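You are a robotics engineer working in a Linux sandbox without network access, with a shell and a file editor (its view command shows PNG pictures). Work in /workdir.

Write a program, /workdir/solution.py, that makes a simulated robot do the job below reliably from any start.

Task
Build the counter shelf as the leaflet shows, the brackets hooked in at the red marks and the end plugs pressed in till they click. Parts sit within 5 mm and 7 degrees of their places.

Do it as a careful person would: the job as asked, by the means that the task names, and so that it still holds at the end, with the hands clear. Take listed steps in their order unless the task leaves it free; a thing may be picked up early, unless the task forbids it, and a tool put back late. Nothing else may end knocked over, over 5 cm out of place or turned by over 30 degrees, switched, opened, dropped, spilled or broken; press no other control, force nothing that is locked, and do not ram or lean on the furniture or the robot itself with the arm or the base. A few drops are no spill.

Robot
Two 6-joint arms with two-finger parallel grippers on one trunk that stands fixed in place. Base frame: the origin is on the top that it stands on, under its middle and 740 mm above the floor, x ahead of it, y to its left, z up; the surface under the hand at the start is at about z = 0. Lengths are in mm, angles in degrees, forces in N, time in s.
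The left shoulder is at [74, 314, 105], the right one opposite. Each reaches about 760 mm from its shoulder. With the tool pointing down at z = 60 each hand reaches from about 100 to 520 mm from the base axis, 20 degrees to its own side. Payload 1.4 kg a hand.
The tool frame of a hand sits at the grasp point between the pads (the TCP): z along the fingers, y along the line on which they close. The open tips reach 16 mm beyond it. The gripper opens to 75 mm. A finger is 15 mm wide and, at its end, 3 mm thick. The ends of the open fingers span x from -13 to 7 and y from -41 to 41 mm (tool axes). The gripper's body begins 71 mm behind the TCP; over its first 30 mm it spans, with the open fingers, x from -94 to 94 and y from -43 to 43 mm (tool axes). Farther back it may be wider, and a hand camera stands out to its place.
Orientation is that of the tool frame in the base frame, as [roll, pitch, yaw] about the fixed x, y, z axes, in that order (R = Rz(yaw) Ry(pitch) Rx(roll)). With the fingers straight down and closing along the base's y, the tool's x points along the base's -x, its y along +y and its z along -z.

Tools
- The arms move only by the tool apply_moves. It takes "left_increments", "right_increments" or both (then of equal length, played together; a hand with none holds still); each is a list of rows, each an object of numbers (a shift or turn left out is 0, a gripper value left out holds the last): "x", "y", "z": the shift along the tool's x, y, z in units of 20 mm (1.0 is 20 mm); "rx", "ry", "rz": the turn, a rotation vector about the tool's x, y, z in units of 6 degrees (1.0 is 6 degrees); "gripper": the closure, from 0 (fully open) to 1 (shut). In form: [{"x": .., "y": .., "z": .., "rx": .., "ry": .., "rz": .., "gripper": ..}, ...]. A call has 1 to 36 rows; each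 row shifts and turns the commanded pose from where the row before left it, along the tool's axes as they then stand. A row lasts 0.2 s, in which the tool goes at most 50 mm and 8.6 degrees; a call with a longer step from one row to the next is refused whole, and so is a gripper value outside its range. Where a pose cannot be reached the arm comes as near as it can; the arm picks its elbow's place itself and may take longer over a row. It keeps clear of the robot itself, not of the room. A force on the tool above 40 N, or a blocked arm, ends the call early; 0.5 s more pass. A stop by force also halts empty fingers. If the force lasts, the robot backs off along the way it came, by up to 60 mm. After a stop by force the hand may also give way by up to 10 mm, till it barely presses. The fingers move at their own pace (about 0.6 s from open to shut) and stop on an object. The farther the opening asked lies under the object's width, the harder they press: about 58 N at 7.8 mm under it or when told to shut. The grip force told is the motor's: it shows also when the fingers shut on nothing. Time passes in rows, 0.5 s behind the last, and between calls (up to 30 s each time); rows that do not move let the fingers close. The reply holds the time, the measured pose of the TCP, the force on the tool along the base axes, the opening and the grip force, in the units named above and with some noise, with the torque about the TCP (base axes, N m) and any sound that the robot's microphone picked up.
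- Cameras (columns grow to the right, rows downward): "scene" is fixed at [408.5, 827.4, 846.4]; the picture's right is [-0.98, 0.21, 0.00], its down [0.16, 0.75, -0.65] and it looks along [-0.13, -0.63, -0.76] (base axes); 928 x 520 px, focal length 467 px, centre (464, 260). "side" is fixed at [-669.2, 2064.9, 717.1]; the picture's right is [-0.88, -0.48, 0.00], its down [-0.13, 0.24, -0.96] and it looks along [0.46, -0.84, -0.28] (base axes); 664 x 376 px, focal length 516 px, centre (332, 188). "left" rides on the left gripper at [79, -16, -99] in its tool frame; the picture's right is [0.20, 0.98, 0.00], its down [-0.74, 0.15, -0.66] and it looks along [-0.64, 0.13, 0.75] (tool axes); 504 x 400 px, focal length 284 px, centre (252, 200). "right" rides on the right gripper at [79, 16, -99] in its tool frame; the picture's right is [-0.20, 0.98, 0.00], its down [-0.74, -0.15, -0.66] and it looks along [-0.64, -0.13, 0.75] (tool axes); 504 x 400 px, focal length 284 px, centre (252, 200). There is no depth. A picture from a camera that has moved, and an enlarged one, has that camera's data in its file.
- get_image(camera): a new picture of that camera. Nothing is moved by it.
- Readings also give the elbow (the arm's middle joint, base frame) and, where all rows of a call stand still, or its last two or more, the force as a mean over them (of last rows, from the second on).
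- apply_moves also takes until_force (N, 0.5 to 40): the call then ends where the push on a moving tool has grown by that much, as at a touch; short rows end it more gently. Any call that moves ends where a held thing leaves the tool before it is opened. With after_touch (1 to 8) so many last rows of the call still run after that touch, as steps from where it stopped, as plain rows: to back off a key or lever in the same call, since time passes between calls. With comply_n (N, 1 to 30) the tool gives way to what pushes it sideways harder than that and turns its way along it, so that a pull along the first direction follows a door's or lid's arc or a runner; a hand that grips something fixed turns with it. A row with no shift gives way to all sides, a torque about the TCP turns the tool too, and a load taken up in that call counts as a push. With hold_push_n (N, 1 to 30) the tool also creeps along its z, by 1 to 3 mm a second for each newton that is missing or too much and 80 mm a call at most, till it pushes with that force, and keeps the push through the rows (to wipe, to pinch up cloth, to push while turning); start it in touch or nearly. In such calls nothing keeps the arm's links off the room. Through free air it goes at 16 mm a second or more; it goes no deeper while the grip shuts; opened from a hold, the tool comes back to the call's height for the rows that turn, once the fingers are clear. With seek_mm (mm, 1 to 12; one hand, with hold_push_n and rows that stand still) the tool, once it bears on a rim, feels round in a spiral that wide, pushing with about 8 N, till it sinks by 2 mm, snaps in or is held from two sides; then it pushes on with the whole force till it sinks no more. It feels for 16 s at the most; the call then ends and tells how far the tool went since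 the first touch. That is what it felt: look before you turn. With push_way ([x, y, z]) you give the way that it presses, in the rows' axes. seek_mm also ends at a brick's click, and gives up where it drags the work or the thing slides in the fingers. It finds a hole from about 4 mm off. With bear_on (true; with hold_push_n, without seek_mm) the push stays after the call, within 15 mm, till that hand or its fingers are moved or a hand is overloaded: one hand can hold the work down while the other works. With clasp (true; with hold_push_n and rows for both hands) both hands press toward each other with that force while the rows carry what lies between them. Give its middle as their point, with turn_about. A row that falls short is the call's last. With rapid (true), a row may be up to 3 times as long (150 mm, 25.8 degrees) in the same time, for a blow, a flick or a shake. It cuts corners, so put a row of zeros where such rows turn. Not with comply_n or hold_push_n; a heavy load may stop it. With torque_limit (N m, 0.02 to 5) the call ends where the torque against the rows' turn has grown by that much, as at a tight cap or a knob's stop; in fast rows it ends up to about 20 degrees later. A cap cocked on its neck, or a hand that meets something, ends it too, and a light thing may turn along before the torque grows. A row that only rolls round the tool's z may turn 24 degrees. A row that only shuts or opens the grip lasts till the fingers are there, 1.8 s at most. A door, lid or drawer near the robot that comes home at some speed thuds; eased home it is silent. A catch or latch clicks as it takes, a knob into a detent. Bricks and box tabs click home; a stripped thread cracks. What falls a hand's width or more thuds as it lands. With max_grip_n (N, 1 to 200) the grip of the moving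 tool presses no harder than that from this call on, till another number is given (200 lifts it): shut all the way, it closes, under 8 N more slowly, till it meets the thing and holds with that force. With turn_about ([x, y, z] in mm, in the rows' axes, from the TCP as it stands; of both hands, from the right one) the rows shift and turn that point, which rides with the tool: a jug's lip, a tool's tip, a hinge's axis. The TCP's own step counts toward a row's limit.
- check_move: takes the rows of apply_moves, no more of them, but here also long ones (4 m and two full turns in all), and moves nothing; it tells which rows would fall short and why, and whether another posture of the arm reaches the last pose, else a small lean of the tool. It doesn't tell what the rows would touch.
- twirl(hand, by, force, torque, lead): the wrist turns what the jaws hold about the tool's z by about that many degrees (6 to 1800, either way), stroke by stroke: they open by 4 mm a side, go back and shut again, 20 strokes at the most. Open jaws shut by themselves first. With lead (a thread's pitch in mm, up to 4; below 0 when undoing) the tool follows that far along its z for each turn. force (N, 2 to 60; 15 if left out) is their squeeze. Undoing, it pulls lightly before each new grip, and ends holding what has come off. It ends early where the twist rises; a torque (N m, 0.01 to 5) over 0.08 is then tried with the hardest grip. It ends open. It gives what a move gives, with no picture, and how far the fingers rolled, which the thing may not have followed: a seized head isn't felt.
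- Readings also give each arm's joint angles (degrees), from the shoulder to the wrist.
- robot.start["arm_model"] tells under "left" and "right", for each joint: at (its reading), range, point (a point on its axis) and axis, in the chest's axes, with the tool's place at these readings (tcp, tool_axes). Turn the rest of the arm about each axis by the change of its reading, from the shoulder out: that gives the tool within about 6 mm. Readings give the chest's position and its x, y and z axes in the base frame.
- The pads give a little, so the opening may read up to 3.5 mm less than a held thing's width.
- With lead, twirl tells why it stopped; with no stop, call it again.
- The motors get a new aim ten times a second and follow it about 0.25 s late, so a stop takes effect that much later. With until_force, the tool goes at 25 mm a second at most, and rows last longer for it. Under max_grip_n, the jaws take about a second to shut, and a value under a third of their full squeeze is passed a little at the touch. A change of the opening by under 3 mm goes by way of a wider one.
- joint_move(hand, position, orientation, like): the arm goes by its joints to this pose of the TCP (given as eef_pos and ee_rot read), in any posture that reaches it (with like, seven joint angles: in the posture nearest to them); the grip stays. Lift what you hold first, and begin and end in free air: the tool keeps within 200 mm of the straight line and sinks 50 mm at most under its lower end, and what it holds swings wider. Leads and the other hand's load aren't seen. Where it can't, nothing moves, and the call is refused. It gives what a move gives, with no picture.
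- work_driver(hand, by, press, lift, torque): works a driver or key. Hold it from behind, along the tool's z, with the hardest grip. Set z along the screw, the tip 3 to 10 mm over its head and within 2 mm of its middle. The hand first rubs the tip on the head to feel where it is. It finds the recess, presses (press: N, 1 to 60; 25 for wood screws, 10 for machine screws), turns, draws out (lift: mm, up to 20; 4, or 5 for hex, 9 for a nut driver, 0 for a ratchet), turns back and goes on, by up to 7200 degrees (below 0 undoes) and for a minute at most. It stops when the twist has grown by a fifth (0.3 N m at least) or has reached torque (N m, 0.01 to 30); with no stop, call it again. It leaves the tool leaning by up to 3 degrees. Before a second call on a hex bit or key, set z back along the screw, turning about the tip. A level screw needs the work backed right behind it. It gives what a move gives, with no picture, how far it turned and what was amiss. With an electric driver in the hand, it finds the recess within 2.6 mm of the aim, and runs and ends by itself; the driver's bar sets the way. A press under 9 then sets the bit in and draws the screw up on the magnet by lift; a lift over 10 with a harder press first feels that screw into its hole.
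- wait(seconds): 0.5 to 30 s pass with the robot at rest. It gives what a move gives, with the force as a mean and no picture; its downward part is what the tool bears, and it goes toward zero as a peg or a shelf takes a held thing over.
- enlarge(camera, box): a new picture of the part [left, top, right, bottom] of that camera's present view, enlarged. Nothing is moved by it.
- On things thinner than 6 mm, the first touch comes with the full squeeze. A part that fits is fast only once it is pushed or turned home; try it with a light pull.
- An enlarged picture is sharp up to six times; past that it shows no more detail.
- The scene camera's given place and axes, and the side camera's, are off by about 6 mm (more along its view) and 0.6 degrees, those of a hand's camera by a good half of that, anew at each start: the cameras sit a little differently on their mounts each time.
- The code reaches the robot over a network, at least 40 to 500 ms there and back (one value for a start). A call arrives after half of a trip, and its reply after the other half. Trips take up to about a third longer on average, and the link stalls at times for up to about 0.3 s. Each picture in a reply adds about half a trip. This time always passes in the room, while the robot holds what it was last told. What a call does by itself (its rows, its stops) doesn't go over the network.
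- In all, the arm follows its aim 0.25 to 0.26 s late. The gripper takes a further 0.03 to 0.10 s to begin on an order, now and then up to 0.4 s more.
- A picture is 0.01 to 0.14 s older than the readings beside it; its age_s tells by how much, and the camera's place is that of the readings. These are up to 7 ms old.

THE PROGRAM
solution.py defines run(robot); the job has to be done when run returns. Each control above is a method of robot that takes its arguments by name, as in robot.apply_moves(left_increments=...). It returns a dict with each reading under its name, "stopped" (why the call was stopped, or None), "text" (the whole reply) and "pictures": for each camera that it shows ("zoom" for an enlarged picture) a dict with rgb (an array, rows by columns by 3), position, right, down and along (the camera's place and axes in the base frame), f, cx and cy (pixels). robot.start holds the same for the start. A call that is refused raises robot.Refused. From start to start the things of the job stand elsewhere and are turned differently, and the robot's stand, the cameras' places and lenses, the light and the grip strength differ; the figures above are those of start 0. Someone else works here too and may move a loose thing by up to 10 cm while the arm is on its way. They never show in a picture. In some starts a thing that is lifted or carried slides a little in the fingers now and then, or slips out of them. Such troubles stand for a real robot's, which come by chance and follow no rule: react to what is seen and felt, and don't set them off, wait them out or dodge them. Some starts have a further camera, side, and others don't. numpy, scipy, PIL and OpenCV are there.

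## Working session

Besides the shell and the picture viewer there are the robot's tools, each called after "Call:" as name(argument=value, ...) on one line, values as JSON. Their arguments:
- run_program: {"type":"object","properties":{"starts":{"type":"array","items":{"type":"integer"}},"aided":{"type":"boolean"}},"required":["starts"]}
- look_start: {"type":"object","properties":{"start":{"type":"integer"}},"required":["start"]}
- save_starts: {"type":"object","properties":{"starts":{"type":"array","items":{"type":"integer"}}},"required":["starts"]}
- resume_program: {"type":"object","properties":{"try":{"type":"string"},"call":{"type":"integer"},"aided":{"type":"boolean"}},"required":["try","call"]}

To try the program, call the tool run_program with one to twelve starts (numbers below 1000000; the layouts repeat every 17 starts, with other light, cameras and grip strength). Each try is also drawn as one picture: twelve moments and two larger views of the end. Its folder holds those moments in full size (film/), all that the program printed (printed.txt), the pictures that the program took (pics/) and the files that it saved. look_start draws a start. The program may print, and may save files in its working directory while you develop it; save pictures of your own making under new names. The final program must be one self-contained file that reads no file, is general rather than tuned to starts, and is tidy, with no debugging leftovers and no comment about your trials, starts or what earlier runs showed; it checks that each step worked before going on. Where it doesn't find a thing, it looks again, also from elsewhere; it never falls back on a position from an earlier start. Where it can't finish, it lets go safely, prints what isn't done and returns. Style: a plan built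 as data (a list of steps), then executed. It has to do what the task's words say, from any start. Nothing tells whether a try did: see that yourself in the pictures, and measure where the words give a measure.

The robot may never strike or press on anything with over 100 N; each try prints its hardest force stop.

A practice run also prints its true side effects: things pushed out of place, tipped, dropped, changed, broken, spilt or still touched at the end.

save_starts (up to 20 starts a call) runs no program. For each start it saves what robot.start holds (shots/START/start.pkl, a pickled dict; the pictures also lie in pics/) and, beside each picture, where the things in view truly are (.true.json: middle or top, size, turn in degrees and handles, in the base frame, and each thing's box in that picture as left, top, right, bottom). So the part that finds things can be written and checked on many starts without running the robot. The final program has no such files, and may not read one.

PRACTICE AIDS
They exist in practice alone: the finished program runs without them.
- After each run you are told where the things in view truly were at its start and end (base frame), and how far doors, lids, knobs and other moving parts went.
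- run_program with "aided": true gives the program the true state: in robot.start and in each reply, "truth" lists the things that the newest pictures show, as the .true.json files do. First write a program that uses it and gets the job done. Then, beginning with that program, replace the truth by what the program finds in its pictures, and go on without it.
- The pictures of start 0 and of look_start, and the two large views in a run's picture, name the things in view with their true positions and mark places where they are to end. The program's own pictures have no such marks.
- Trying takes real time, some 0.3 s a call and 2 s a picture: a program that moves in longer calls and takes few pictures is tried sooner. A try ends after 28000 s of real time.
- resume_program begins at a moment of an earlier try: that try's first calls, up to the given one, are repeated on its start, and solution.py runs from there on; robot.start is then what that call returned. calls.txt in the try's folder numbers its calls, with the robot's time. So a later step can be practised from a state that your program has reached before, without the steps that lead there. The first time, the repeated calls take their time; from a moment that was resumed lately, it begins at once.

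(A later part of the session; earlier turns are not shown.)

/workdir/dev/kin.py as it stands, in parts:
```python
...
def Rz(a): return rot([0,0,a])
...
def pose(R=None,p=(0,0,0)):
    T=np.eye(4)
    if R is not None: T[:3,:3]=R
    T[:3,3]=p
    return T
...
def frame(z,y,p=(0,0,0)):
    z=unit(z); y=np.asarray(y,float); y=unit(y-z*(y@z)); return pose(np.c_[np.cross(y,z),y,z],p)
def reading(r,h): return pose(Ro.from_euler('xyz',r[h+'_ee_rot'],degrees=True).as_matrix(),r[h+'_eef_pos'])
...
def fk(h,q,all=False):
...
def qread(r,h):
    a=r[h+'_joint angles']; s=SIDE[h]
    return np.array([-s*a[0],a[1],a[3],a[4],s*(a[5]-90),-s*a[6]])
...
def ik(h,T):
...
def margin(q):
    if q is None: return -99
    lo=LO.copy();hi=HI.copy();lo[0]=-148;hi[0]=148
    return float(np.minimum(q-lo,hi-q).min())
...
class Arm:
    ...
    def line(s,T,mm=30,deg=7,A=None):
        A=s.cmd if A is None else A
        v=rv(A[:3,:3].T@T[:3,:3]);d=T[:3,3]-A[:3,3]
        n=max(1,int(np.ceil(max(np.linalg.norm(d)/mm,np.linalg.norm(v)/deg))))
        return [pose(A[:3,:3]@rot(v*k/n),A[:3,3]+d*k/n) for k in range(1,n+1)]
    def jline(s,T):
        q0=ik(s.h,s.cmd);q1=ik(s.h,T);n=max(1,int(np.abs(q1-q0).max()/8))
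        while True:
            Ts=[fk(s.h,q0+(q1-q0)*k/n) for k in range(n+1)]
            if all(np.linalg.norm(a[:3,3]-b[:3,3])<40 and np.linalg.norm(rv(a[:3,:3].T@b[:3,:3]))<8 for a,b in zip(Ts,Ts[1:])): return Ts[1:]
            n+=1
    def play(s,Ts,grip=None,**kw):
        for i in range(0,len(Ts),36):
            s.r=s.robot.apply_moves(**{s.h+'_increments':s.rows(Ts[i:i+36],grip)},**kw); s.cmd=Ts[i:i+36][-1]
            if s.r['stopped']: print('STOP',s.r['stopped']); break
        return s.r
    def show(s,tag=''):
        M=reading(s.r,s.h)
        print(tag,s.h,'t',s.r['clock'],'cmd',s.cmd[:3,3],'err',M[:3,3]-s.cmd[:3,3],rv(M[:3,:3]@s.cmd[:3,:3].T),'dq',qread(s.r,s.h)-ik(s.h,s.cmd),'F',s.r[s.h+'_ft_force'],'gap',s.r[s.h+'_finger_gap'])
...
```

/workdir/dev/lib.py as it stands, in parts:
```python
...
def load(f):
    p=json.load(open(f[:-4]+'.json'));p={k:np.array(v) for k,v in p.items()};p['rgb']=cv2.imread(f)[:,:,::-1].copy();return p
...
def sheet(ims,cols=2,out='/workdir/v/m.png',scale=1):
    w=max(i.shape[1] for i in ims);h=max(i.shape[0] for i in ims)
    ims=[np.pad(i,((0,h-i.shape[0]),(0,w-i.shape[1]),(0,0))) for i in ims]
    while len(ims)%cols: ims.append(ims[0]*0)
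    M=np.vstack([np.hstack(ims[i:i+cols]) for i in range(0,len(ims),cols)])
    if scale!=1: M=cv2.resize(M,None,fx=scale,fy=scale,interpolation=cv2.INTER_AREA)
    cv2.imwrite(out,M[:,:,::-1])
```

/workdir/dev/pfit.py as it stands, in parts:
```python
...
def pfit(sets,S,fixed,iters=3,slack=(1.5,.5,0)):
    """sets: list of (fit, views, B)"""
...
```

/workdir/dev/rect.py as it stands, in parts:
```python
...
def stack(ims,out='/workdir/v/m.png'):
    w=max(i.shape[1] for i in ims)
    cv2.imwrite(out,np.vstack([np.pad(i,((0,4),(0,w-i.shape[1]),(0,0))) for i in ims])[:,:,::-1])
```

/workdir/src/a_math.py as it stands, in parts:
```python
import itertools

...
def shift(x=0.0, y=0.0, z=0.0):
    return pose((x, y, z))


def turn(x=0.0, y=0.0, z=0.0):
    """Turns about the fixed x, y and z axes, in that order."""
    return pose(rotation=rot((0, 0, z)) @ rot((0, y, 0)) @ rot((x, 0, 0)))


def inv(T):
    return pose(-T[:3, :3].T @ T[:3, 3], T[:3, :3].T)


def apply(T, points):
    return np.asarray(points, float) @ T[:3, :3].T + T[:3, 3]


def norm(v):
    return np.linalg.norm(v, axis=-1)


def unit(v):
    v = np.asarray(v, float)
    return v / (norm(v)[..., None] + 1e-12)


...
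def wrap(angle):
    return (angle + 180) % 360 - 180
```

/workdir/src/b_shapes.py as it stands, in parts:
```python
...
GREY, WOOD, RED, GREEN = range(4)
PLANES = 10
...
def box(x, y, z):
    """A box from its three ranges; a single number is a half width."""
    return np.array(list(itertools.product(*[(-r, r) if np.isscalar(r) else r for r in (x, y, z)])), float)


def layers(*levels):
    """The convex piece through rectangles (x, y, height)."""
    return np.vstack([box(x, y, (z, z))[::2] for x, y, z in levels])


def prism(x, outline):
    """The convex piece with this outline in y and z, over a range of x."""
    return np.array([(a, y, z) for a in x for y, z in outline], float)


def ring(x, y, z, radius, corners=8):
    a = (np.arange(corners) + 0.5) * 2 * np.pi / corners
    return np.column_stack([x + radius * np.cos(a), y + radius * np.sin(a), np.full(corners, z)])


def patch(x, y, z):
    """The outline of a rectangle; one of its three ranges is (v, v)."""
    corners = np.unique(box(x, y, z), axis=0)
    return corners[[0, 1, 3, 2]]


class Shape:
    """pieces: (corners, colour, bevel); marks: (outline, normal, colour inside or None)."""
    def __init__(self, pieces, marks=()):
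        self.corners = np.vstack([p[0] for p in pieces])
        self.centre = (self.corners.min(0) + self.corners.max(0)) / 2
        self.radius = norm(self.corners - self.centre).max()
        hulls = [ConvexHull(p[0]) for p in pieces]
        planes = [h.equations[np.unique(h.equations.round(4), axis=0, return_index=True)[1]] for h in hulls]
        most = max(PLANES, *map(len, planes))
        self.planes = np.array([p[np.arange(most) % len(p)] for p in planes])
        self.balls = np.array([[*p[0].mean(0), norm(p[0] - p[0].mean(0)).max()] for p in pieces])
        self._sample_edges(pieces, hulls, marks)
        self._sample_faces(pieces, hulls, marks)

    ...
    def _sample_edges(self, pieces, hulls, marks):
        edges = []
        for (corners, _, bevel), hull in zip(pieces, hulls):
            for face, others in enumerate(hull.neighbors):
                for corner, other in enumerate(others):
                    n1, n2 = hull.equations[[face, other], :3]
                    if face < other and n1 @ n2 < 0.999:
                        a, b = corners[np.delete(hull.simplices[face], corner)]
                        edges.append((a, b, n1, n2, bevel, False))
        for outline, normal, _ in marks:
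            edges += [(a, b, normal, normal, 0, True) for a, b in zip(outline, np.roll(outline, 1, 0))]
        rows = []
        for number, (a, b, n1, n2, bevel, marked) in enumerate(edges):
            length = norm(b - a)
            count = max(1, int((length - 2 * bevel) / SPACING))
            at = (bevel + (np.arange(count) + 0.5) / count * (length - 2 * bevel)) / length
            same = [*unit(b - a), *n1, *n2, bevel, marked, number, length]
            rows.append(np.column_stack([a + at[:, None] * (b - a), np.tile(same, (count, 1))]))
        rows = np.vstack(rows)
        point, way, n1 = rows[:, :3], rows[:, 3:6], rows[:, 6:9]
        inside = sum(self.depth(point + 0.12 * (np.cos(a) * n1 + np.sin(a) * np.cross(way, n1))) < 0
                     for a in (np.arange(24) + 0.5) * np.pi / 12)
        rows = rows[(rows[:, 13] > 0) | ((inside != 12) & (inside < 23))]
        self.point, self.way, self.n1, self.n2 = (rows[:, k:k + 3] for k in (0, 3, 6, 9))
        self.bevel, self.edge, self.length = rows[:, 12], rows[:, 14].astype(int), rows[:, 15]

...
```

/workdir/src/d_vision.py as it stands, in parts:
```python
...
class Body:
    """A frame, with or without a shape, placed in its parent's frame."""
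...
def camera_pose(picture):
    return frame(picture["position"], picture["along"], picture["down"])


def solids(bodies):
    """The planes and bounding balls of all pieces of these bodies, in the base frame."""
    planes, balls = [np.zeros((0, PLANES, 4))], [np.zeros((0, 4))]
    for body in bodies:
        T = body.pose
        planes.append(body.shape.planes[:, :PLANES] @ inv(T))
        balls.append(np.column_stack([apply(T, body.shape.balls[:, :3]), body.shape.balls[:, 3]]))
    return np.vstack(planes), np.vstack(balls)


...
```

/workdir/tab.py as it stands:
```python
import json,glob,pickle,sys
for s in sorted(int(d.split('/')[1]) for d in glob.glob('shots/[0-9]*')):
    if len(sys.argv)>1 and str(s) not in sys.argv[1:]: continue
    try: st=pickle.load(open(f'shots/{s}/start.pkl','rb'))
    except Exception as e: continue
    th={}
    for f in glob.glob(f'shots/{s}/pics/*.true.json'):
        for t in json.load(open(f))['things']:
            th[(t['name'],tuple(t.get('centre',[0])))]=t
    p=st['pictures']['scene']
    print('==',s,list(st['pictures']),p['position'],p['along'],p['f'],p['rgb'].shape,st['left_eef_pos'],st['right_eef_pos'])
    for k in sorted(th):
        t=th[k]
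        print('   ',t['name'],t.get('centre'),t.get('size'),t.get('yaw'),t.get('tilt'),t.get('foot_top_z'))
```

View /workdir/v/layouts.png

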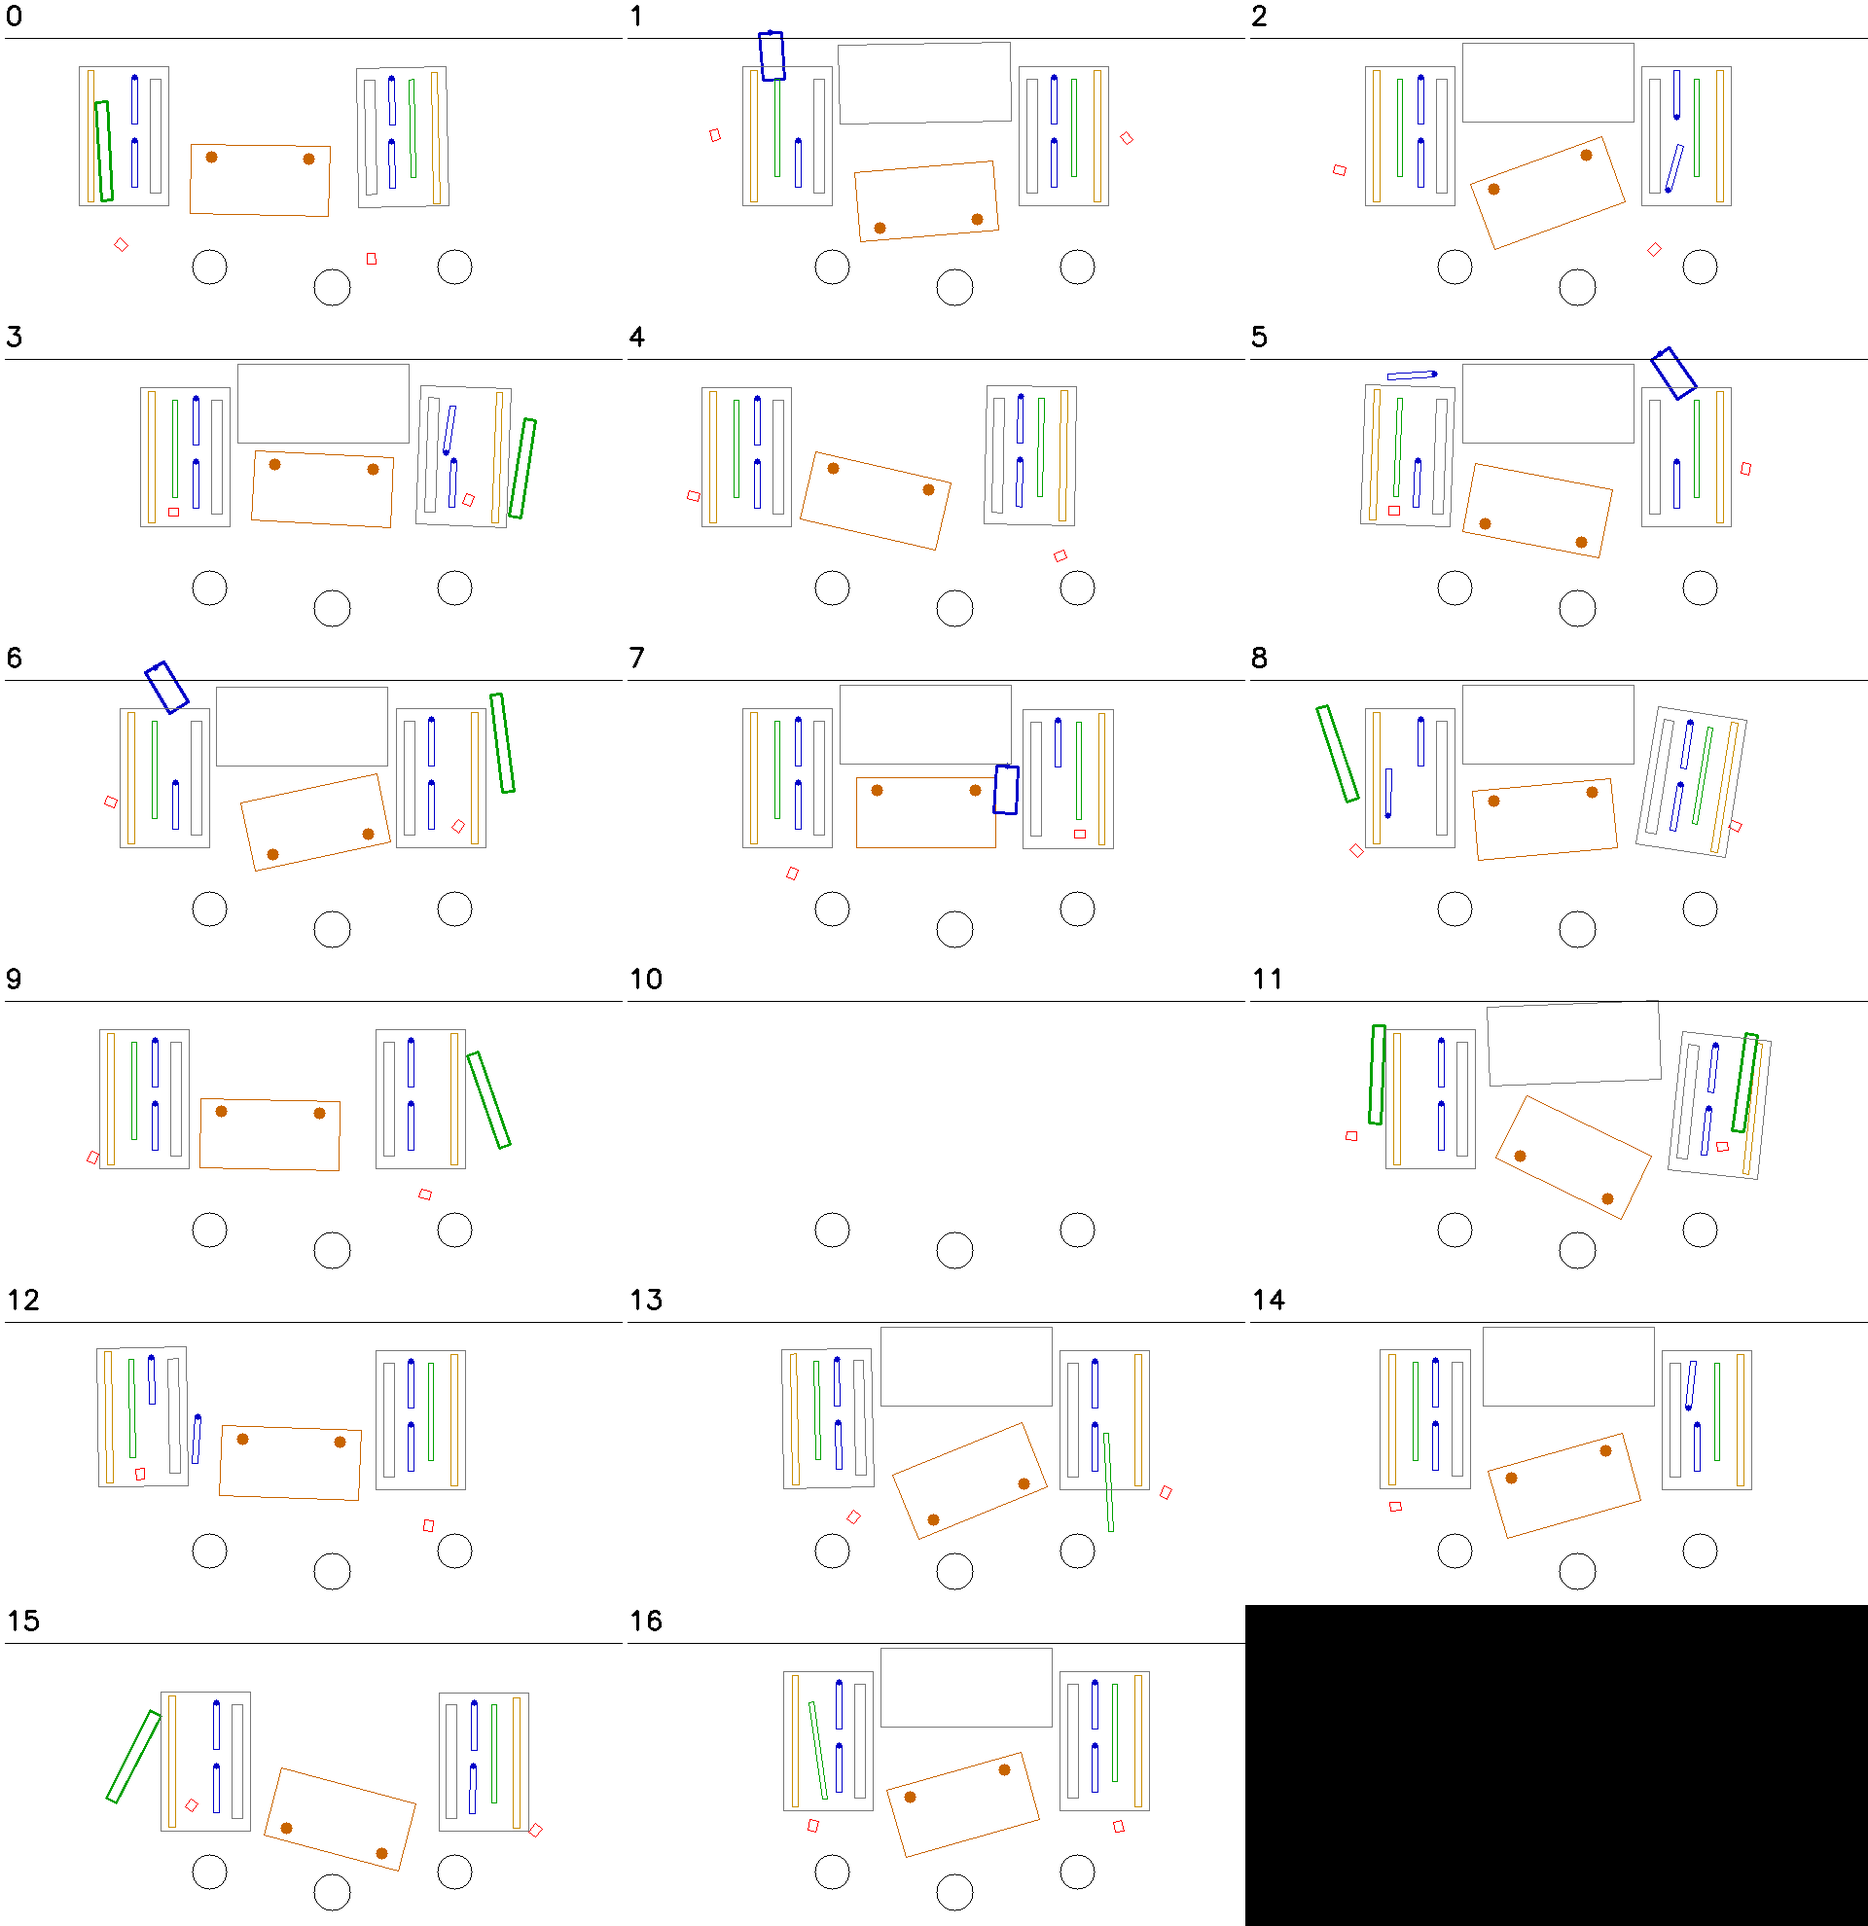

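```bash
cd /workdir && python3 tab.py 1 | grep -E "plinth|==|leaflet" && cat > solution.py <<'E'
import sys; sys.path.insert(0,'/workdir/dev')
from kin import *
import time,json
def run(robot):
    L=Arm(robot,'left');R=Arm(robot,'right')
    T=L.cmd.copy();T[2,3]=165;L.play(L.line(T));q=ik('left',L.cmd);L.play(L.jline(fk('left',[q[0],-50,40,80,0,0])))
    T=R.cmd.copy();T[2,3]=165;R.play(R.line(T))
    t=[t for t in robot.get_image(camera='scene')['truth'] if 'plinth' in t['name']][0];print(t)
    P=pose(Rz(t['yaw']),[*t['centre'][:2],0])
    s=min((-1,1),key=lambda s:(P@[s*120,55,0,1])[1])
    best=None
    for y in ([1,0,0],[-1,0,0],[0,1,0],[0,-1,0]):
        G=frame([0,0,-1],y,[s*120,55,56])
        Ps=[P@pose(Rz(a)) for a in np.arange(0,91,5)]
        m=min(margin(ik('right',X@G)) for X in Ps);print(y,m,ik('right',P@G),ik('right',Ps[-1]@G))
        if best is None or m>best[0]: best=(m,G,Ps)
    _,G,Ps=best
    up=pose(None,(0,0,90))
    R.play(R.jline(up@P@G));R.play([R.cmd]*2);R.show('above');robot.get_image(camera='right')
    R.play(R.line(pose(None,(0,0,5))@P@G,15));R.play([R.cmd]*2);R.show('at');robot.get_image(camera='right')
    R.play([R.cmd]*3,grip=1);R.show('shut')
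    for k in range(3):
        R.play([pose(None,(0,0,8))@X@G for X in Ps[6*k+1:6*k+7]]);R.show('turn');print([t for t in robot.get_image(camera='scene')['truth'] if 'plinth' in t['name']])
    for k in range(3):
        R.play(R.line(pose(None,(0,0,12))@R.cmd,6)+[pose(None,(0,0,12))@R.cmd]*3);R.show('lift');print([t for t in robot.get_image(camera='scene')['truth'] if 'plinth' in t['name']])
    R.play(R.line(pose(None,(0,0,-36))@R.cmd,6));R.play([R.cmd]*3,grip=0);R.play(R.line(up@R.cmd))
E
```

```text
== 1 ['scene', 'right', 'left', 'side'] [-50.8 662.4 912.6] [ 0.3751 -0.4871 -0.7887] 602.8 (520, 928, 3) [398.9, 293.0, 118.9] [399.1, -292.3, 122.8]
    counter shelf leaflet [510.0, 72.0, 133.0] [420.0, 193.0, 265.0] -89.0 0 [0.0, 265.0]
    shelf plinth [221.0, 68.0, 35.0] [340.0, 170.0, 69.0] 95.0 0 [0.0, 69.0]
```

Call:
run_program(starts=[1], aided=true)

```text
start 1: the program ran to its end; ended at 36 s after 27 calls; force stops 0; side effects: none; picture: runs/014_start1/film.png
truly, at the start (base frame, mm): shelf plinth middle [221.0, 68.0, 35.0], turned 95.0 degrees; slotted upright middle [381.0, 330.0, 28.0], turned -90.0 degrees; hook bracket middle [313.0, 383.0, 35.0], turned -90.0 degrees; hook bracket middle [576.0, 446.0, 7.0], turned -23.0 degrees; shelf board middle [381.0, 490.0, 56.0], turned 180.0 degrees; front rail middle [401.0, 433.0, 24.0], turned 0.0 degrees; slotted upright middle [381.0, -190.0, 28.0], turned -90.0 degrees; hook bracket middle [313.0, -243.0, 35.0], turned -90.0 degrees; hook bracket middle [468.0, -243.0, 35.0], turned -90.0 degrees; shelf board middle [381.0, -350.0, 56.0], turned 0.0 degrees; front rail middle [401.0, -293.0, 24.0], turned 0.0 degrees; end plug middle [384.0, 586.0, 12.0], turned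 -165.0 degrees; end plug middle [376.0, -422.0, 12.0], turned 41.0 degrees; shelf parts tray middle [381.0, -268.0, 21.0], turned -90.0 degrees; shelf parts tray middle [381.0, 408.0, 21.0], turned -90.0 degrees; counter shelf leaflet middle [510.0, 72.0, 133.0], turned -89.0 degrees
truly, at the end (base frame, mm): shelf plinth middle [270.0, 82.0, 35.0], turned 127.0 degrees; slotted upright middle [381.0, 330.0, 28.0], turned -90.0 degrees; hook bracket middle [313.0, 383.0, 35.0], turned -90.0 degrees; hook bracket middle [576.0, 446.0, 7.0], turned -23.0 degrees; shelf board middle [381.0, 490.0, 56.0], turned 180.0 degrees; front rail middle [401.0, 433.0, 24.0], turned 0.0 degrees; slotted upright middle [381.0, -190.0, 28.0], turned -90.0 degrees; hook bracket middle [313.0, -243.0, 35.0], turned -90.0 degrees; hook bracket middle [468.0, -243.0, 35.0], turned -90.0 degrees; shelf board middle [381.0, -350.0, 56.0], turned 0.0 degrees; front rail middle [401.0, -293.0, 24.0], turned 0.0 degrees; end plug middle [384.0, 586.0, 12.0], turned -165.0 degrees; end plug middle [376.0, -422.0, 12.0], turned 41.0 degrees; counter shelf leaflet middle [531.0, 79.0, 133.0], turned -86.0 degrees; shelf parts tray middle [381.0, -268.0, 21.0], turned -90.0 degrees; shelf parts tray middle [381.0, 408.0, 21.0], turned -90.0 degrees
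.90896330794058 [ 58.91  -6.22 126.39  59.83   0.   143.91] [44.85 46.76 54.66 78.59  0.   39.85]
above right t 14.6 cmd [176.67 -56.34 146.  ] err [ -2.17   0.54 -14.8 ] [-0.53  1.36  0.6 ] dq [-0.04  0.91  2.67 -2.29  0.8  -0.64] F [1.2, 1.8, 1.1] gap 75.0
at right t 17.5 cmd [176.67 -56.34  61.  ] err [-2.17  2.54 -6.4 ] [1.2  0.01 0.6 ] dq [ 0.36 -0.15  1.75 -2.49  0.6  -0.34] F [0.5, -0.5, 0.7] gap 75.0
shut right t 19.3 cmd [176.67 -56.34  61.  ] err [-2.27  6.74 -6.7 ] [2.1  0.09 0.6 ] dq [ 0.36 -0.05  1.75 -3.29  1.2  -0.24] F [-0.1, -2.5, 4.2] gap 37.0
turn right t 21.2 cmd [244.78 -61.84  64.  ] err [-14.28   6.04 -11.3 ] [  0.96   2.38 -11.43] dq [-0.12 -0.49  3.54 -2.55  2.5  11.28] F [-3.5, -0.9, 1.2] gap 37.9
[{'name': 'shelf plinth', 'centre': [246.0, 69.0, 35.0], 'size': [340.0, 170.0, 69.0], 'yaw': 108.0, 'tilt': 0, 'foot_top_z': [0.0, 69.0]}]
turn right t 23.8 cmd [306.51 -32.56  64.  ] err [-19.41  -8.24 -12.7 ] [-1.4   3.21 -9.15] dq [-0.42 -0.69  4.55 -0.86  1.8   8.68] F [-5.1, -2.5, -1.9] gap 42.0
[{'name': 'shelf plinth', 'centre': [263.0, 78.0, 35.0], 'size': [340.0, 170.0, 69.0], 'yaw': 123.0, 'tilt': 0, 'foot_top_z': [0.0, 69.0]}]
STOP stopped in row 6 (right hand): the held thing left the tool; the commanded pose is now the measured one
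turn right t 25.7 cmd [345.34  23.67  64.  ] err [-21.84 -26.87 -18.6 ] [ -1.13   1.85 -14.92] dq [-1.45 -5.83 14.59 -6.76  1.   13.35] F [2.2, 1.8, -0.2] gap 0.0
[{'name': 'shelf plinth', 'centre': [270.0, 82.0, 35.0], 'size': [340.0, 170.0, 69.0], 'yaw': 127.0, 'tilt': 0, 'foot_top_z': [0.0, 69.0]}]
lift right t 27.5 cmd [345.34  23.67  76.  ] err [-23.64 -28.77 -25.4 ] [ -1.6    2.09 -15.93] dq [-1.55 -6.43 17.24 -8.4   1.   14.45] F [1.2, 0.7, -0.6] gap 0.0
[{'name': 'shelf plinth', 'centre': [270.0, 82.0, 35.0], 'size': [340.0, 170.0, 69.0], 'yaw': 127.0, 'tilt': 0, 'foot_top_z': [0.0, 69.0]}]
lift right t 29.2 cmd [345.34  23.67  88.  ] err [-23.84 -29.27 -25.5 ] [ -1.6    2.09 -15.93] dq [-1.55 -7.33 18.82 -9.    1.   14.35] F [0.5, -0.5, -1.1] gap 0.0
[{'name': 'shelf plinth', 'centre': [270.0, 82.0, 35.0], 'size': [340.0, 170.0, 69.0], 'yaw': 127.0, 'tilt': 0, 'foot_top_z': [0.0, 69.0]}]
lift right t 31.1 cmd [345.34  23.67 100.  ] err [-22.14 -27.87 -21.5 ] [ -1.11   1.87 -16.02] dq [-1.65 -8.42 19.88 -9.46  1.   14.35] F [-1.4, -0.1, -1.4] gap 0.0
[{'name': 'shelf plinth', 'centre': [270.0, 82.0, 35.0], 'size': [340.0, 170.0, 69.0], 'yaw': 127.0, 'tilt': 0, 'foot_top_z': [0.0, 69.0]}]
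```

View /workdir/runs/014_start1/film.png

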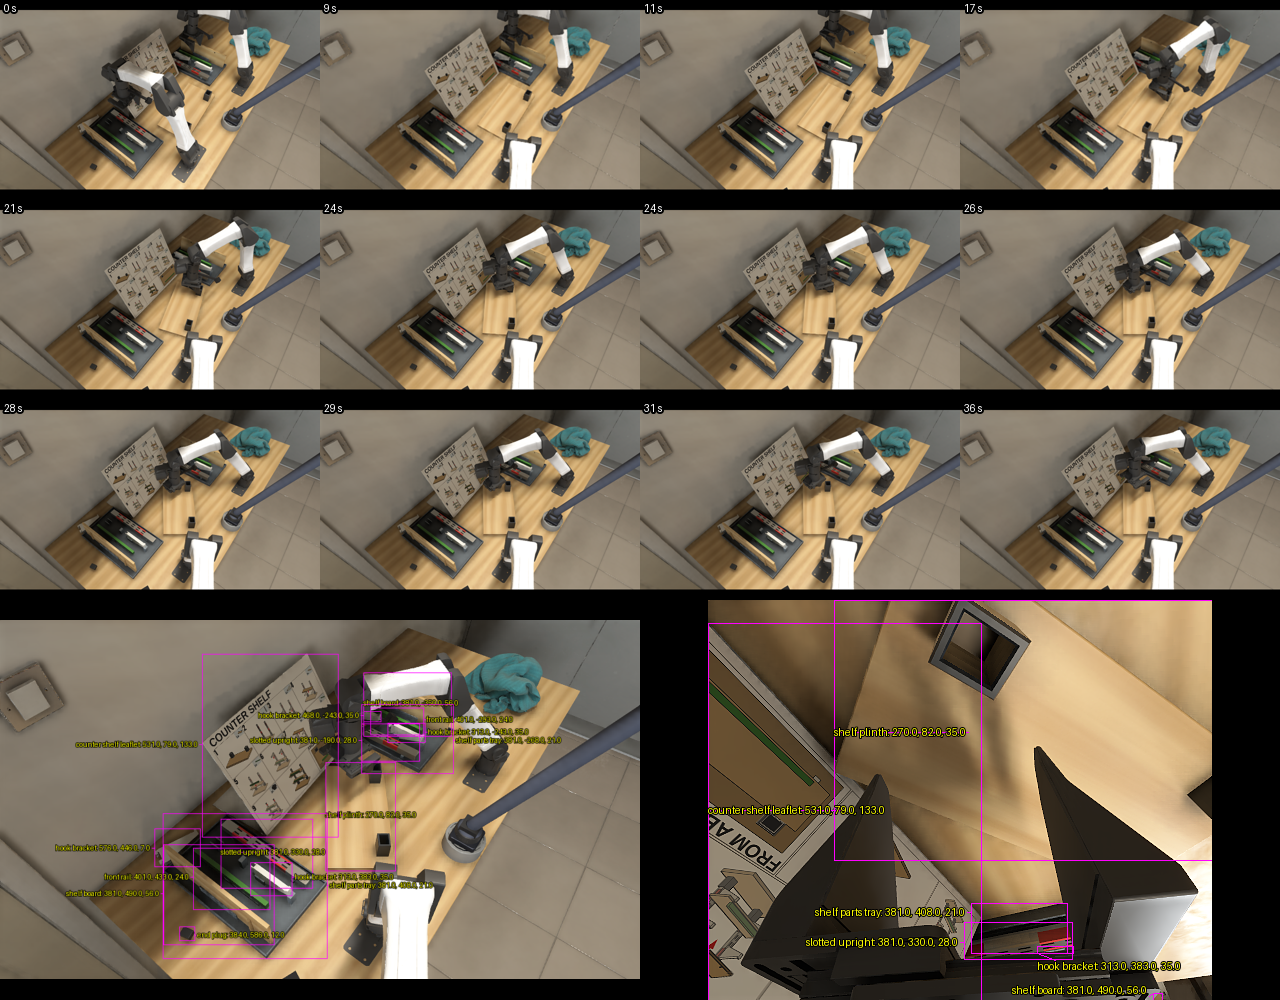

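```bash
cd /workdir
cat > src/c_parts.py <<'E'
# ---------------------------------------------------------------------------
# The kit. In the finished shelf x runs along it, y to its back and z up
# ---------------------------------------------------------------------------

SOCKET_X, SOCKET_Y, PLINTH_TOP = 120.0, 55.0, 17.0
PEG_X, HOLE_Y = 85.0, -38.0


def plinth_shape():
    pieces, marks = [(box(170, 85, (0, PLINTH_TOP)), WOOD, 1)], []
    for x in (-SOCKET_X, SOCKET_X):
        pieces.append((layers((18.5, 15.4, PLINTH_TOP), (18.5, 15.4, 69)) + (x, SOCKET_Y, 0), GREY, 0))
        marks.append((patch(15.5, 12.5, (69, 69)) + (x, SOCKET_Y, 0), (0, 0, 1), None))
    return Shape(pieces, marks)


def upright_shape():
    """Its origin is the middle of its foot."""
    marks = [(patch(10.6, 7.6, (280, 280)), (0, 0, 1), None)]
    for s in (-1, 1):
        marks += [(patch((3.3 * s, 7.7 * s), (-10, -10), (z, z + 18)), (0, -1, 0), None) for z in range(62, 223, 32)]
        for z in (62, 190):
            marks += [(patch((8.1 * s, 13.1 * s), (-10, -10), (z, z + 50)), (0, -1, 0), RED),
                      (patch((13.1 * s, 13.1 * s), 10, (z, z + 50)), (s, 0, 0), RED)]
    return Shape([(layers((11.5, 8.5, 0), (13.1, 10, 3), (13.1, 10, 280)), GREY, 0)], marks)


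def bracket_shape():
    """Its origin is the top of its heel."""
    pieces = [(prism((-6.8, 6.8), [(0, 0), (0, -48), (-12, -48), (-106, -14), (-106, 0)]), GREY, 0),
              (box(6.8, (-106, -100), (0, 6)), GREY, 0)]
    hook = [(3.7, -2), (8, -2), (9.5, -3.5), (9.5, -12.4), (8, -13.9), (5.2, -13.9), (3.7, -12.4)]
    for z, x in itertools.product((0, -32), ((4.2, 6.8), (-6.8, -4.2))):
        pieces += [(box(x, (0, 3.7), (z - 8, z - 2)), GREY, 0), (prism(x, hook) + (0, 0, z), GREY, 0)]
    return Shape(pieces)


def board_shape():
    """Its origin is the middle of its underside."""
    pieces, marks = [(box(160, 48, (0, 10)), WOOD, 1)], []
    for s in (-1, 1):
        pieces.append((layers((4, (-28, 30), 0), (2, (-26, 28), -6)) + (106 * s, 0, 0), WOOD, 0))
        marks += [(ring(PEG_X * s, HOLE_Y, z, 3.6), (0, 0, z - 5), None) for z in (0, 10)]
    return Shape(pieces, marks)


def rail_shape():
    """Its origin is the middle of its underside."""
    pieces = [(box(120, 6, (0, 20)), GREEN, 1)]
    for x in (-PEG_X, PEG_X):
        pieces += [(np.vstack([ring(x, 0, 0, 3.2, 6), ring(x, 0, -4.5, 3.2, 6)]), GREEN, 0),
                   (np.vstack([ring(x, 0, -4.5, 3.2, 6), ring(x, 0, -8, 1.5, 6)]), GREEN, 0)]
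    return Shape(pieces)


def plug_shape():
    """Its origin is the middle of its head's underside."""
    return Shape([(box(13, 10, (0, 14)), GREY, 1.5), (layers((10, 6.5, 0), (10, 6.5, -8), (8.3, 4.8, -10)), GREY, 0)])


def tray_shape(side):
    """Its y runs away from the robot; side is 1 for the left tray and -1 for the right one."""
    boxes = [box(110, 170, (0, 8))]
    for s in (-1, 1):
        boxes += [box((106 * s, 110 * s), 170, (8, 18)), box(106, (166 * s, 170 * s), (8, 18)),
                  box((25 + 4 * s, 25 + 8 * s), (-82, 122), (8, 19)), box((-98, -58), (90 * s, 100 * s), (8, 18)),
                  box((79 + 6 * s, 79 + 10 * s), 55, (8, 38))]
        boxes += [box((-25 + 8 * s, -25 + 12 * s), (y - 52, y - 20), (8, 30)) for y in (0, 155)]
    boxes += [box((-34, -16), (y - 134, y - 122), (8, 41)) for y in (0, 155)]
    return Shape([(corners * (-side, 1, 1), GREY, 0.7) for corners in boxes])


def leaflet_shape():
    return Shape([(prism((-210, 210), [(-96.5, 0), (96.5, 0), (1.5, 265), (-1.5, 265)]), GREY, 0)])


SHAPES = {"plinth": plinth_shape(), "upright": upright_shape(), "bracket": bracket_shape(), "board": board_shape(),
          "rail": rail_shape(), "plug": plug_shape(), "left tray": tray_shape(1), "right tray": tray_shape(-1),
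          "leaflet": leaflet_shape()}


E
cat > src/e_arm.py <<'E'
# ---------------------------------------------------------------------------
# The arms: kinematics and bulk
# ---------------------------------------------------------------------------

LOW = np.array([-145, -80, 24, -87, -87, -117.0])
HIGH = np.array([145, 110, 168, 87, 87, 117.0])
JOINT_AXES = (2, 1, 1, 1, 2, 0)
LINKS = [None, shift(20), shift(z=264) @ turn(y=-90), shift(245, 0, 60), shift(74), np.eye(4)]
TOOL = turn(y=90) @ shift(44, 0, 166.3)
GROUP = 10


def link_frames(side, q):
    """The frames of the six links and of the tool (postures x 7 x 4 x 4)."""
    q = np.radians(np.reshape(q, (-1, 6)))
    frames, T = np.empty((len(q), 7, 4, 4)), shift(60, 300 * side, 105.1)
    for k, axis in enumerate(JOINT_AXES):
        R, i, j = np.tile(np.eye(4), (len(q), 1, 1)), (axis + 1) % 3, (axis + 2) % 3
        R[:, i, i] = R[:, j, j] = np.cos(q[:, k])
        R[:, j, i], R[:, i, j] = np.sin(q[:, k]), -np.sin(q[:, k])
        frames[:, k] = T = (T @ LINKS[k] if k else T) @ R
    frames[:, 6] = T @ TOOL
    return frames


def tool_pose(side, q):
    return link_frames(side, q)[:, 6].reshape(*np.shape(q)[:-1], 4, 4)


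def joints(side, T):
    """The joint angles for tool poses; NaN where a pose is out of reach."""
    x, y, z = (T[..., :3, k] for k in range(3))
    wrist = T[..., :3, 3] - 166.3 * z - 44 * x - (60, 300 * side, 105.1)
    base = np.arctan2(wrist[..., 1], wrist[..., 0])
    out = np.stack([np.cos(base), np.sin(base), 0 * base], -1)
    left = np.cross((0, 0, 1), out)
    yaw = np.arcsin(np.clip((z * left).sum(-1), -1, 1))
    pitch = np.arctan2(-z[..., 2], (z * out).sum(-1))
    roll = np.arctan2((x * left).sum(-1), (y * left).sum(-1))
    radius = np.hypot(wrist[..., 0], wrist[..., 1])
    u, w = radius - 20 - 74 * np.cos(pitch), wrist[..., 2] + 74 * np.sin(pitch)
    forearm = np.hypot(245, 60)
    cosine = (u * u + w * w - 264 ** 2 - forearm ** 2) / (2 * 264 * forearm)
    bend = np.arccos(np.where((abs(cosine) < 1) & (radius > 90), cosine, np.nan))
    shoulder = np.arctan2(u, w) - np.arctan2(forearm * np.sin(bend), 264 + forearm * np.cos(bend))
    elbow = bend + np.arctan2(60, 245)
    return wrap(np.degrees(np.stack([base, shoulder, elbow, pitch + np.pi / 2 - shoulder - elbow, yaw, roll], -1)))


def leeway(q):
    """How far the joints are from their nearest limit."""
    return np.nan_to_num(np.minimum(q - LOW, HIGH - q).min(-1), nan=-99)


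def jacobian(side, q):
    """The tool's shift (mm) and turn (degrees) for a degree of each joint."""
    frames = link_frames(side, q)[0]
    axes = np.array([frames[k, :3, axis] for k, axis in enumerate(JOINT_AXES)])
    return np.vstack([np.radians(np.cross(axes, frames[6, :3, 3] - frames[:6, :3, 3])).T, axes.T])


def rods(side):
    """The arm's bulk: (link, one end, other end, radius); link 6 is the tool."""
    return [(0, (0, 0, -70), (10, 0, 0), 46), (1, (0, 0, 0), (0, 0, 264), 44), (2, (0, 0, 0), (45, 0, 58), 42),
            (2, (45, 0, 58), (245, 0, 60), 38), (3, (0, 0, 0), (70, 0, 35), 38), (4, (0, 0, 0), (30, 0, 0), 33),
            (6, (-44, 0, -115), (-44, 0, -165), 31), (6, (-82, 0, -90), (-82, 0, -100), 15),
            (6, (-5, -8 * side, -121), (70, -18 * side, -121), 11), (6, (85, -18 * side, -107), (89, -18 * side, -111), 18)]


def rod_piece(a, b, radius):
    a, b = np.array(a, float), np.array(b, float)
    T = frame(a, b - a, (0.01, 1, 0.02))
    ends = (-0.8 * radius, norm(b - a) + 0.8 * radius)
    return apply(T, np.vstack([ring(0, 0, z, 1.04 * radius) for z in ends])), GREY, 0


def finger_shape(s):
    """The finger on the side s of the tool's y; its pad lies at y = 0."""
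    levels = [((-6, 7), (0, 3 * s), 16), ((-29, 7), (0, 6 * s), -12), ((-48, 7), (0, 14 * s), -32),
              ((-66, 7), (0, 19 * s), -43), ((-94, 7), (0, 22 * s), -49), ((-94, 7), (0, 24 * s), -68)]
    return Shape([(layers(a, b), GREY, 0) for a, b in zip(levels, levels[1:])])


FINGERS = {s: finger_shape(s) for s in (-1, 1)}
PALM = Shape([(box((-95, 9), 43, (-90, -68)), GREY, 0)])


def thinned(points, spacing):
    """Some of the points, about this far apart; the first ones are preferred."""
    kept, distance = [], np.full(len(points), np.inf)
    while distance.max() > 0.7 * spacing:
        kept.append(points[distance.argmax()])
        distance = np.minimum(distance, norm(points - kept[-1]))
    return np.array(kept)


def grouped(balls):
    """Balls (x, y, z, radius) in groups of near neighbours (groups x GROUP x 4)."""
    if len(balls) <= GROUP:
        return balls[None, np.arange(GROUP) % len(balls)]
    balls = balls[np.argsort(balls[:, np.ptp(balls[:, :3], axis=0).argmax()])]
    half = GROUP * int(np.ceil(len(balls) / GROUP / 2))
    return np.vstack([grouped(balls[:half]), grouped(balls[half:])])


@functools.cache
def shell(shape):
    """Groups of points all over a shape."""
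    points = thinned(np.vstack([shape.corners, shape.point, shape.skin]), np.clip(shape.radius / 6, 6, 18))
    return grouped(np.column_stack([points, np.zeros(len(points))]))


def moved(T, balls):
    """Balls under poses (poses x ... x 4)."""
    T = np.reshape(T, (-1, 4, 4))
    centres = (balls[..., :3].reshape(-1, 3) @ T[:, :3, :3].transpose(0, 2, 1) + T[:, None, :3, 3])
    centres = centres.reshape(len(T), *balls.shape[:-1], 3)
    return np.concatenate([centres, np.broadcast_to(balls[..., 3:], (*centres.shape[:-1], 1))], -1)


def clearance(groups, frames, blockers, enough=25.0):
    """For each pose, how far groups of balls that ride on it stay from the solids, up to enough."""
    planes, bounds = blockers
    frames = np.reshape(frames, (-1, 4, 4))
    result = np.full(len(frames), enough)
    centres = (groups[..., :3].min(1) + groups[..., :3].max(1)) / 2
    radii = (norm(groups[..., :3] - centres[:, None]) + groups[..., 3]).max(1)
    middle = centres.mean(0)
    reach = (norm(centres - middle) + radii).max() + enough
    places = frames[:, :3, :3] @ middle + frames[:, :3, 3]
    which, piece = np.nonzero((places @ planes[:, :, :3].transpose(1, 2, 0) + planes[:, :, 3].T[:, None]).max(0) < reach)
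    local = (planes[piece] @ frames[which]).transpose(1, 0, 2).astype(np.float32)
    pair, group = np.nonzero((local[..., :3] @ centres.T.astype(np.float32) + local[..., 3:]).max(0) < radii + enough)
    near, balls = local.transpose(1, 0, 2)[pair], groups[group].astype(np.float32)
    distance = (near[..., :3] @ balls[..., :3].transpose(0, 2, 1) + near[..., 3:]).max(1) - balls[..., 3]
    np.minimum.at(result, which[pair], distance.min(1, initial=enough))
    return result


E
sed -i 's/^import itertools/import functools\nimport itertools/' src/a_math.py
python3 - <<'E'
s=open('/workdir/src/b_shapes.py').read()
s=s.replace("""        most = max(PLANES, *map(len, planes))
        self.planes = np.array([p[np.arange(most) % len(p)] for p in planes])""","""        self.planes = np.array([p[np.arange(PLANES) % len(p)] for p in planes])""")
s=s.replace("edges += [(a, b, normal, normal, 0, True)","edges += [(a, b, unit(normal), unit(normal), 0, True)")
open('/workdir/src/b_shapes.py','w').write(s)
s=open('/workdir/src/d_vision.py').read()
s=s.replace("body.shape.planes[:, :PLANES] @ inv(T)","body.shape.planes @ inv(T)")
open('/workdir/src/d_vision.py','w').write(s)
E
cat > dev/t2.py <<'E'
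exec(open('/workdir/dev/lib.py').read())
sys.path.insert(0,'/workdir/dev');import kin
for s in (0,):
    st=pickle.load(open(f'/workdir/shots/{s}/start.pkl','rb'))
    for h,side in (('left',1),('right',-1)):
        q=kin.qread(st,h);print(q,joints(side,kin.reading(st,h)),abs(tool_pose(side,q)-kin.fk(h,q)).max())
        q=np.array([20,10,80,30,25,-40.]);print(joints(side,tool_pose(side,q)),abs(tool_pose(side,q)-kin.fk(h,q)).max())
t=time.time();print({k:shell(s).shape for k,s in {**SHAPES,**FINGERS,'p':PALM}.items() if k not in('leaflet','left tray','right tray')},time.time()-t)
print({k:[len(np.unique(ConvexHull(p).equations.round(4),axis=0)) for p in [s.corners]] for k,s in SHAPES.items()})
E
python3 dev/t2.py
```

```text
[ 44.6   5.3 100.5  75.5   0.3  43.6] [ 44.67   5.31 100.53  75.51   0.32  43.56] 5.684341886080802e-14
[ 20.  10.  80.  30.  25. -40.] 3.3306690738754696e-16
[ 0.6 24.8 73.8 81.1  1.   1.1] [ 0.59 24.88 73.77 81.12  1.    1.09] 2.842170943040401e-14
[ 20.  10.  80.  30.  25. -40.] 3.3306690738754696e-16
{'plinth': (36, 10, 4), 'upright': (10, 10, 4), 'bracket': (11, 10, 4), 'board': (18, 10, 4), 'rail': (6, 10, 4), 'plug': (8, 10, 4), -1: (13, 10, 4), 1: (13, 10, 4), 'p': (18, 10, 4)} 0.061248064041137695
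{'plinth': [10], 'upright': [10], 'bracket': [12], 'board': [10], 'rail': [14], 'plug': [14], 'left tray': [16], 'right tray': [16], 'leaflet': [6]}
```

```bash
cd /workdir && cat >> dev/lib.py <<'E'
def wire(im,p,shape,T,col=(255,255,0),s=1,C=None):
    C=camera_pose(p) if C is None else C
    P=apply(inv(C)@T,shape.point);ok=P[:,2]>20;uv=(P[ok,:2]/P[ok,2:]*p['f']+[p['cx'],p['cy']])*s-.5
    uv=uv.round().astype(int);uv=uv[(uv>=0).all(1)&(uv[:,0]<im.shape[1])&(uv[:,1]<im.shape[0])];im[uv[:,1],uv[:,0]]=col
def qread(r,h):
    a=r[h+'_joint angles']; s=1 if h=='left' else -1
    return np.array([-s*a[0],a[1],a[3],a[4],s*(a[5]-90),-s*a[6]])
def bright(rgb,s=1,gam=.7):
    im=(255*(np.asarray(rgb)/255)**gam).astype(np.uint8)
    return cv2.resize(im,None,fx=s,fy=s,interpolation=cv2.INTER_CUBIC) if s!=1 else im
def truth_bodies(truth):
    out=[]
    for t in truth:
        k=t['name'].split()[-1]
        if k=='tray': k='left tray' if t['centre'][1]>0 else 'right tray'
        if k not in SHAPES: continue
        R=turn(z=t['yaw']);tilt=t['tilt']
        if k=='upright': R=R@turn(x=-90)
        elif k=='board': R=R@turn(x=-90)
        elif k=='rail' and tilt>45: R=R@turn(x=90)
        elif k=='bracket' and tilt>45: R=turn(z=t['yaw']-90+27.2)@turn(y=90)
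        elif k=='bracket': R=R@turn(x=tilt)
        b=Body(k,SHAPES[k],shift(*t['centre'])@R@shift(*-SHAPES[k].centre));b.odd=(k=='bracket' and 0<tilt) or (k=='rail' and tilt>45)
        out.append(b)
    return out
E
cat > dev/t3.py <<'E'
exec(open('/workdir/dev/lib.py').read())
ims=[]
for s,cam in ((1,'scene'),(15,'scene'),(4,'scene'),(9,'scene')):
    st=pickle.load(open(f'/workdir/shots/{s}/start.pkl','rb'));p=st['pictures'][cam];im=bright(p['rgb'],1)
    for h,side in (('left',1),('right',-1)):
        F=link_frames(side,qread(st,h))[0]
        for l,a,b,r in rods(side): wire(im,p,Shape([rod_piece(a,b,r)]),F[l])
    wire(im,p,Shape([(np.vstack([ring(0,0,z,50) for z in (0,40)]),0,0)]),np.eye(4),(255,0,0))
    wire(im,p,Shape([(box((620,621),(-900,900),(0,300)),0,0)]),np.eye(4),(255,0,0))
    for b in truth_bodies(json.load(open(f'/workdir/shots/truth{s}.json'))):
        if b.name in('leaflet','plinth'): wire(im,p,b.shape,b.pose,(0,255,255))
    ims.append(im)
sheet(ims)
E
python3 dev/t3.py
```

```text
(no output)
```

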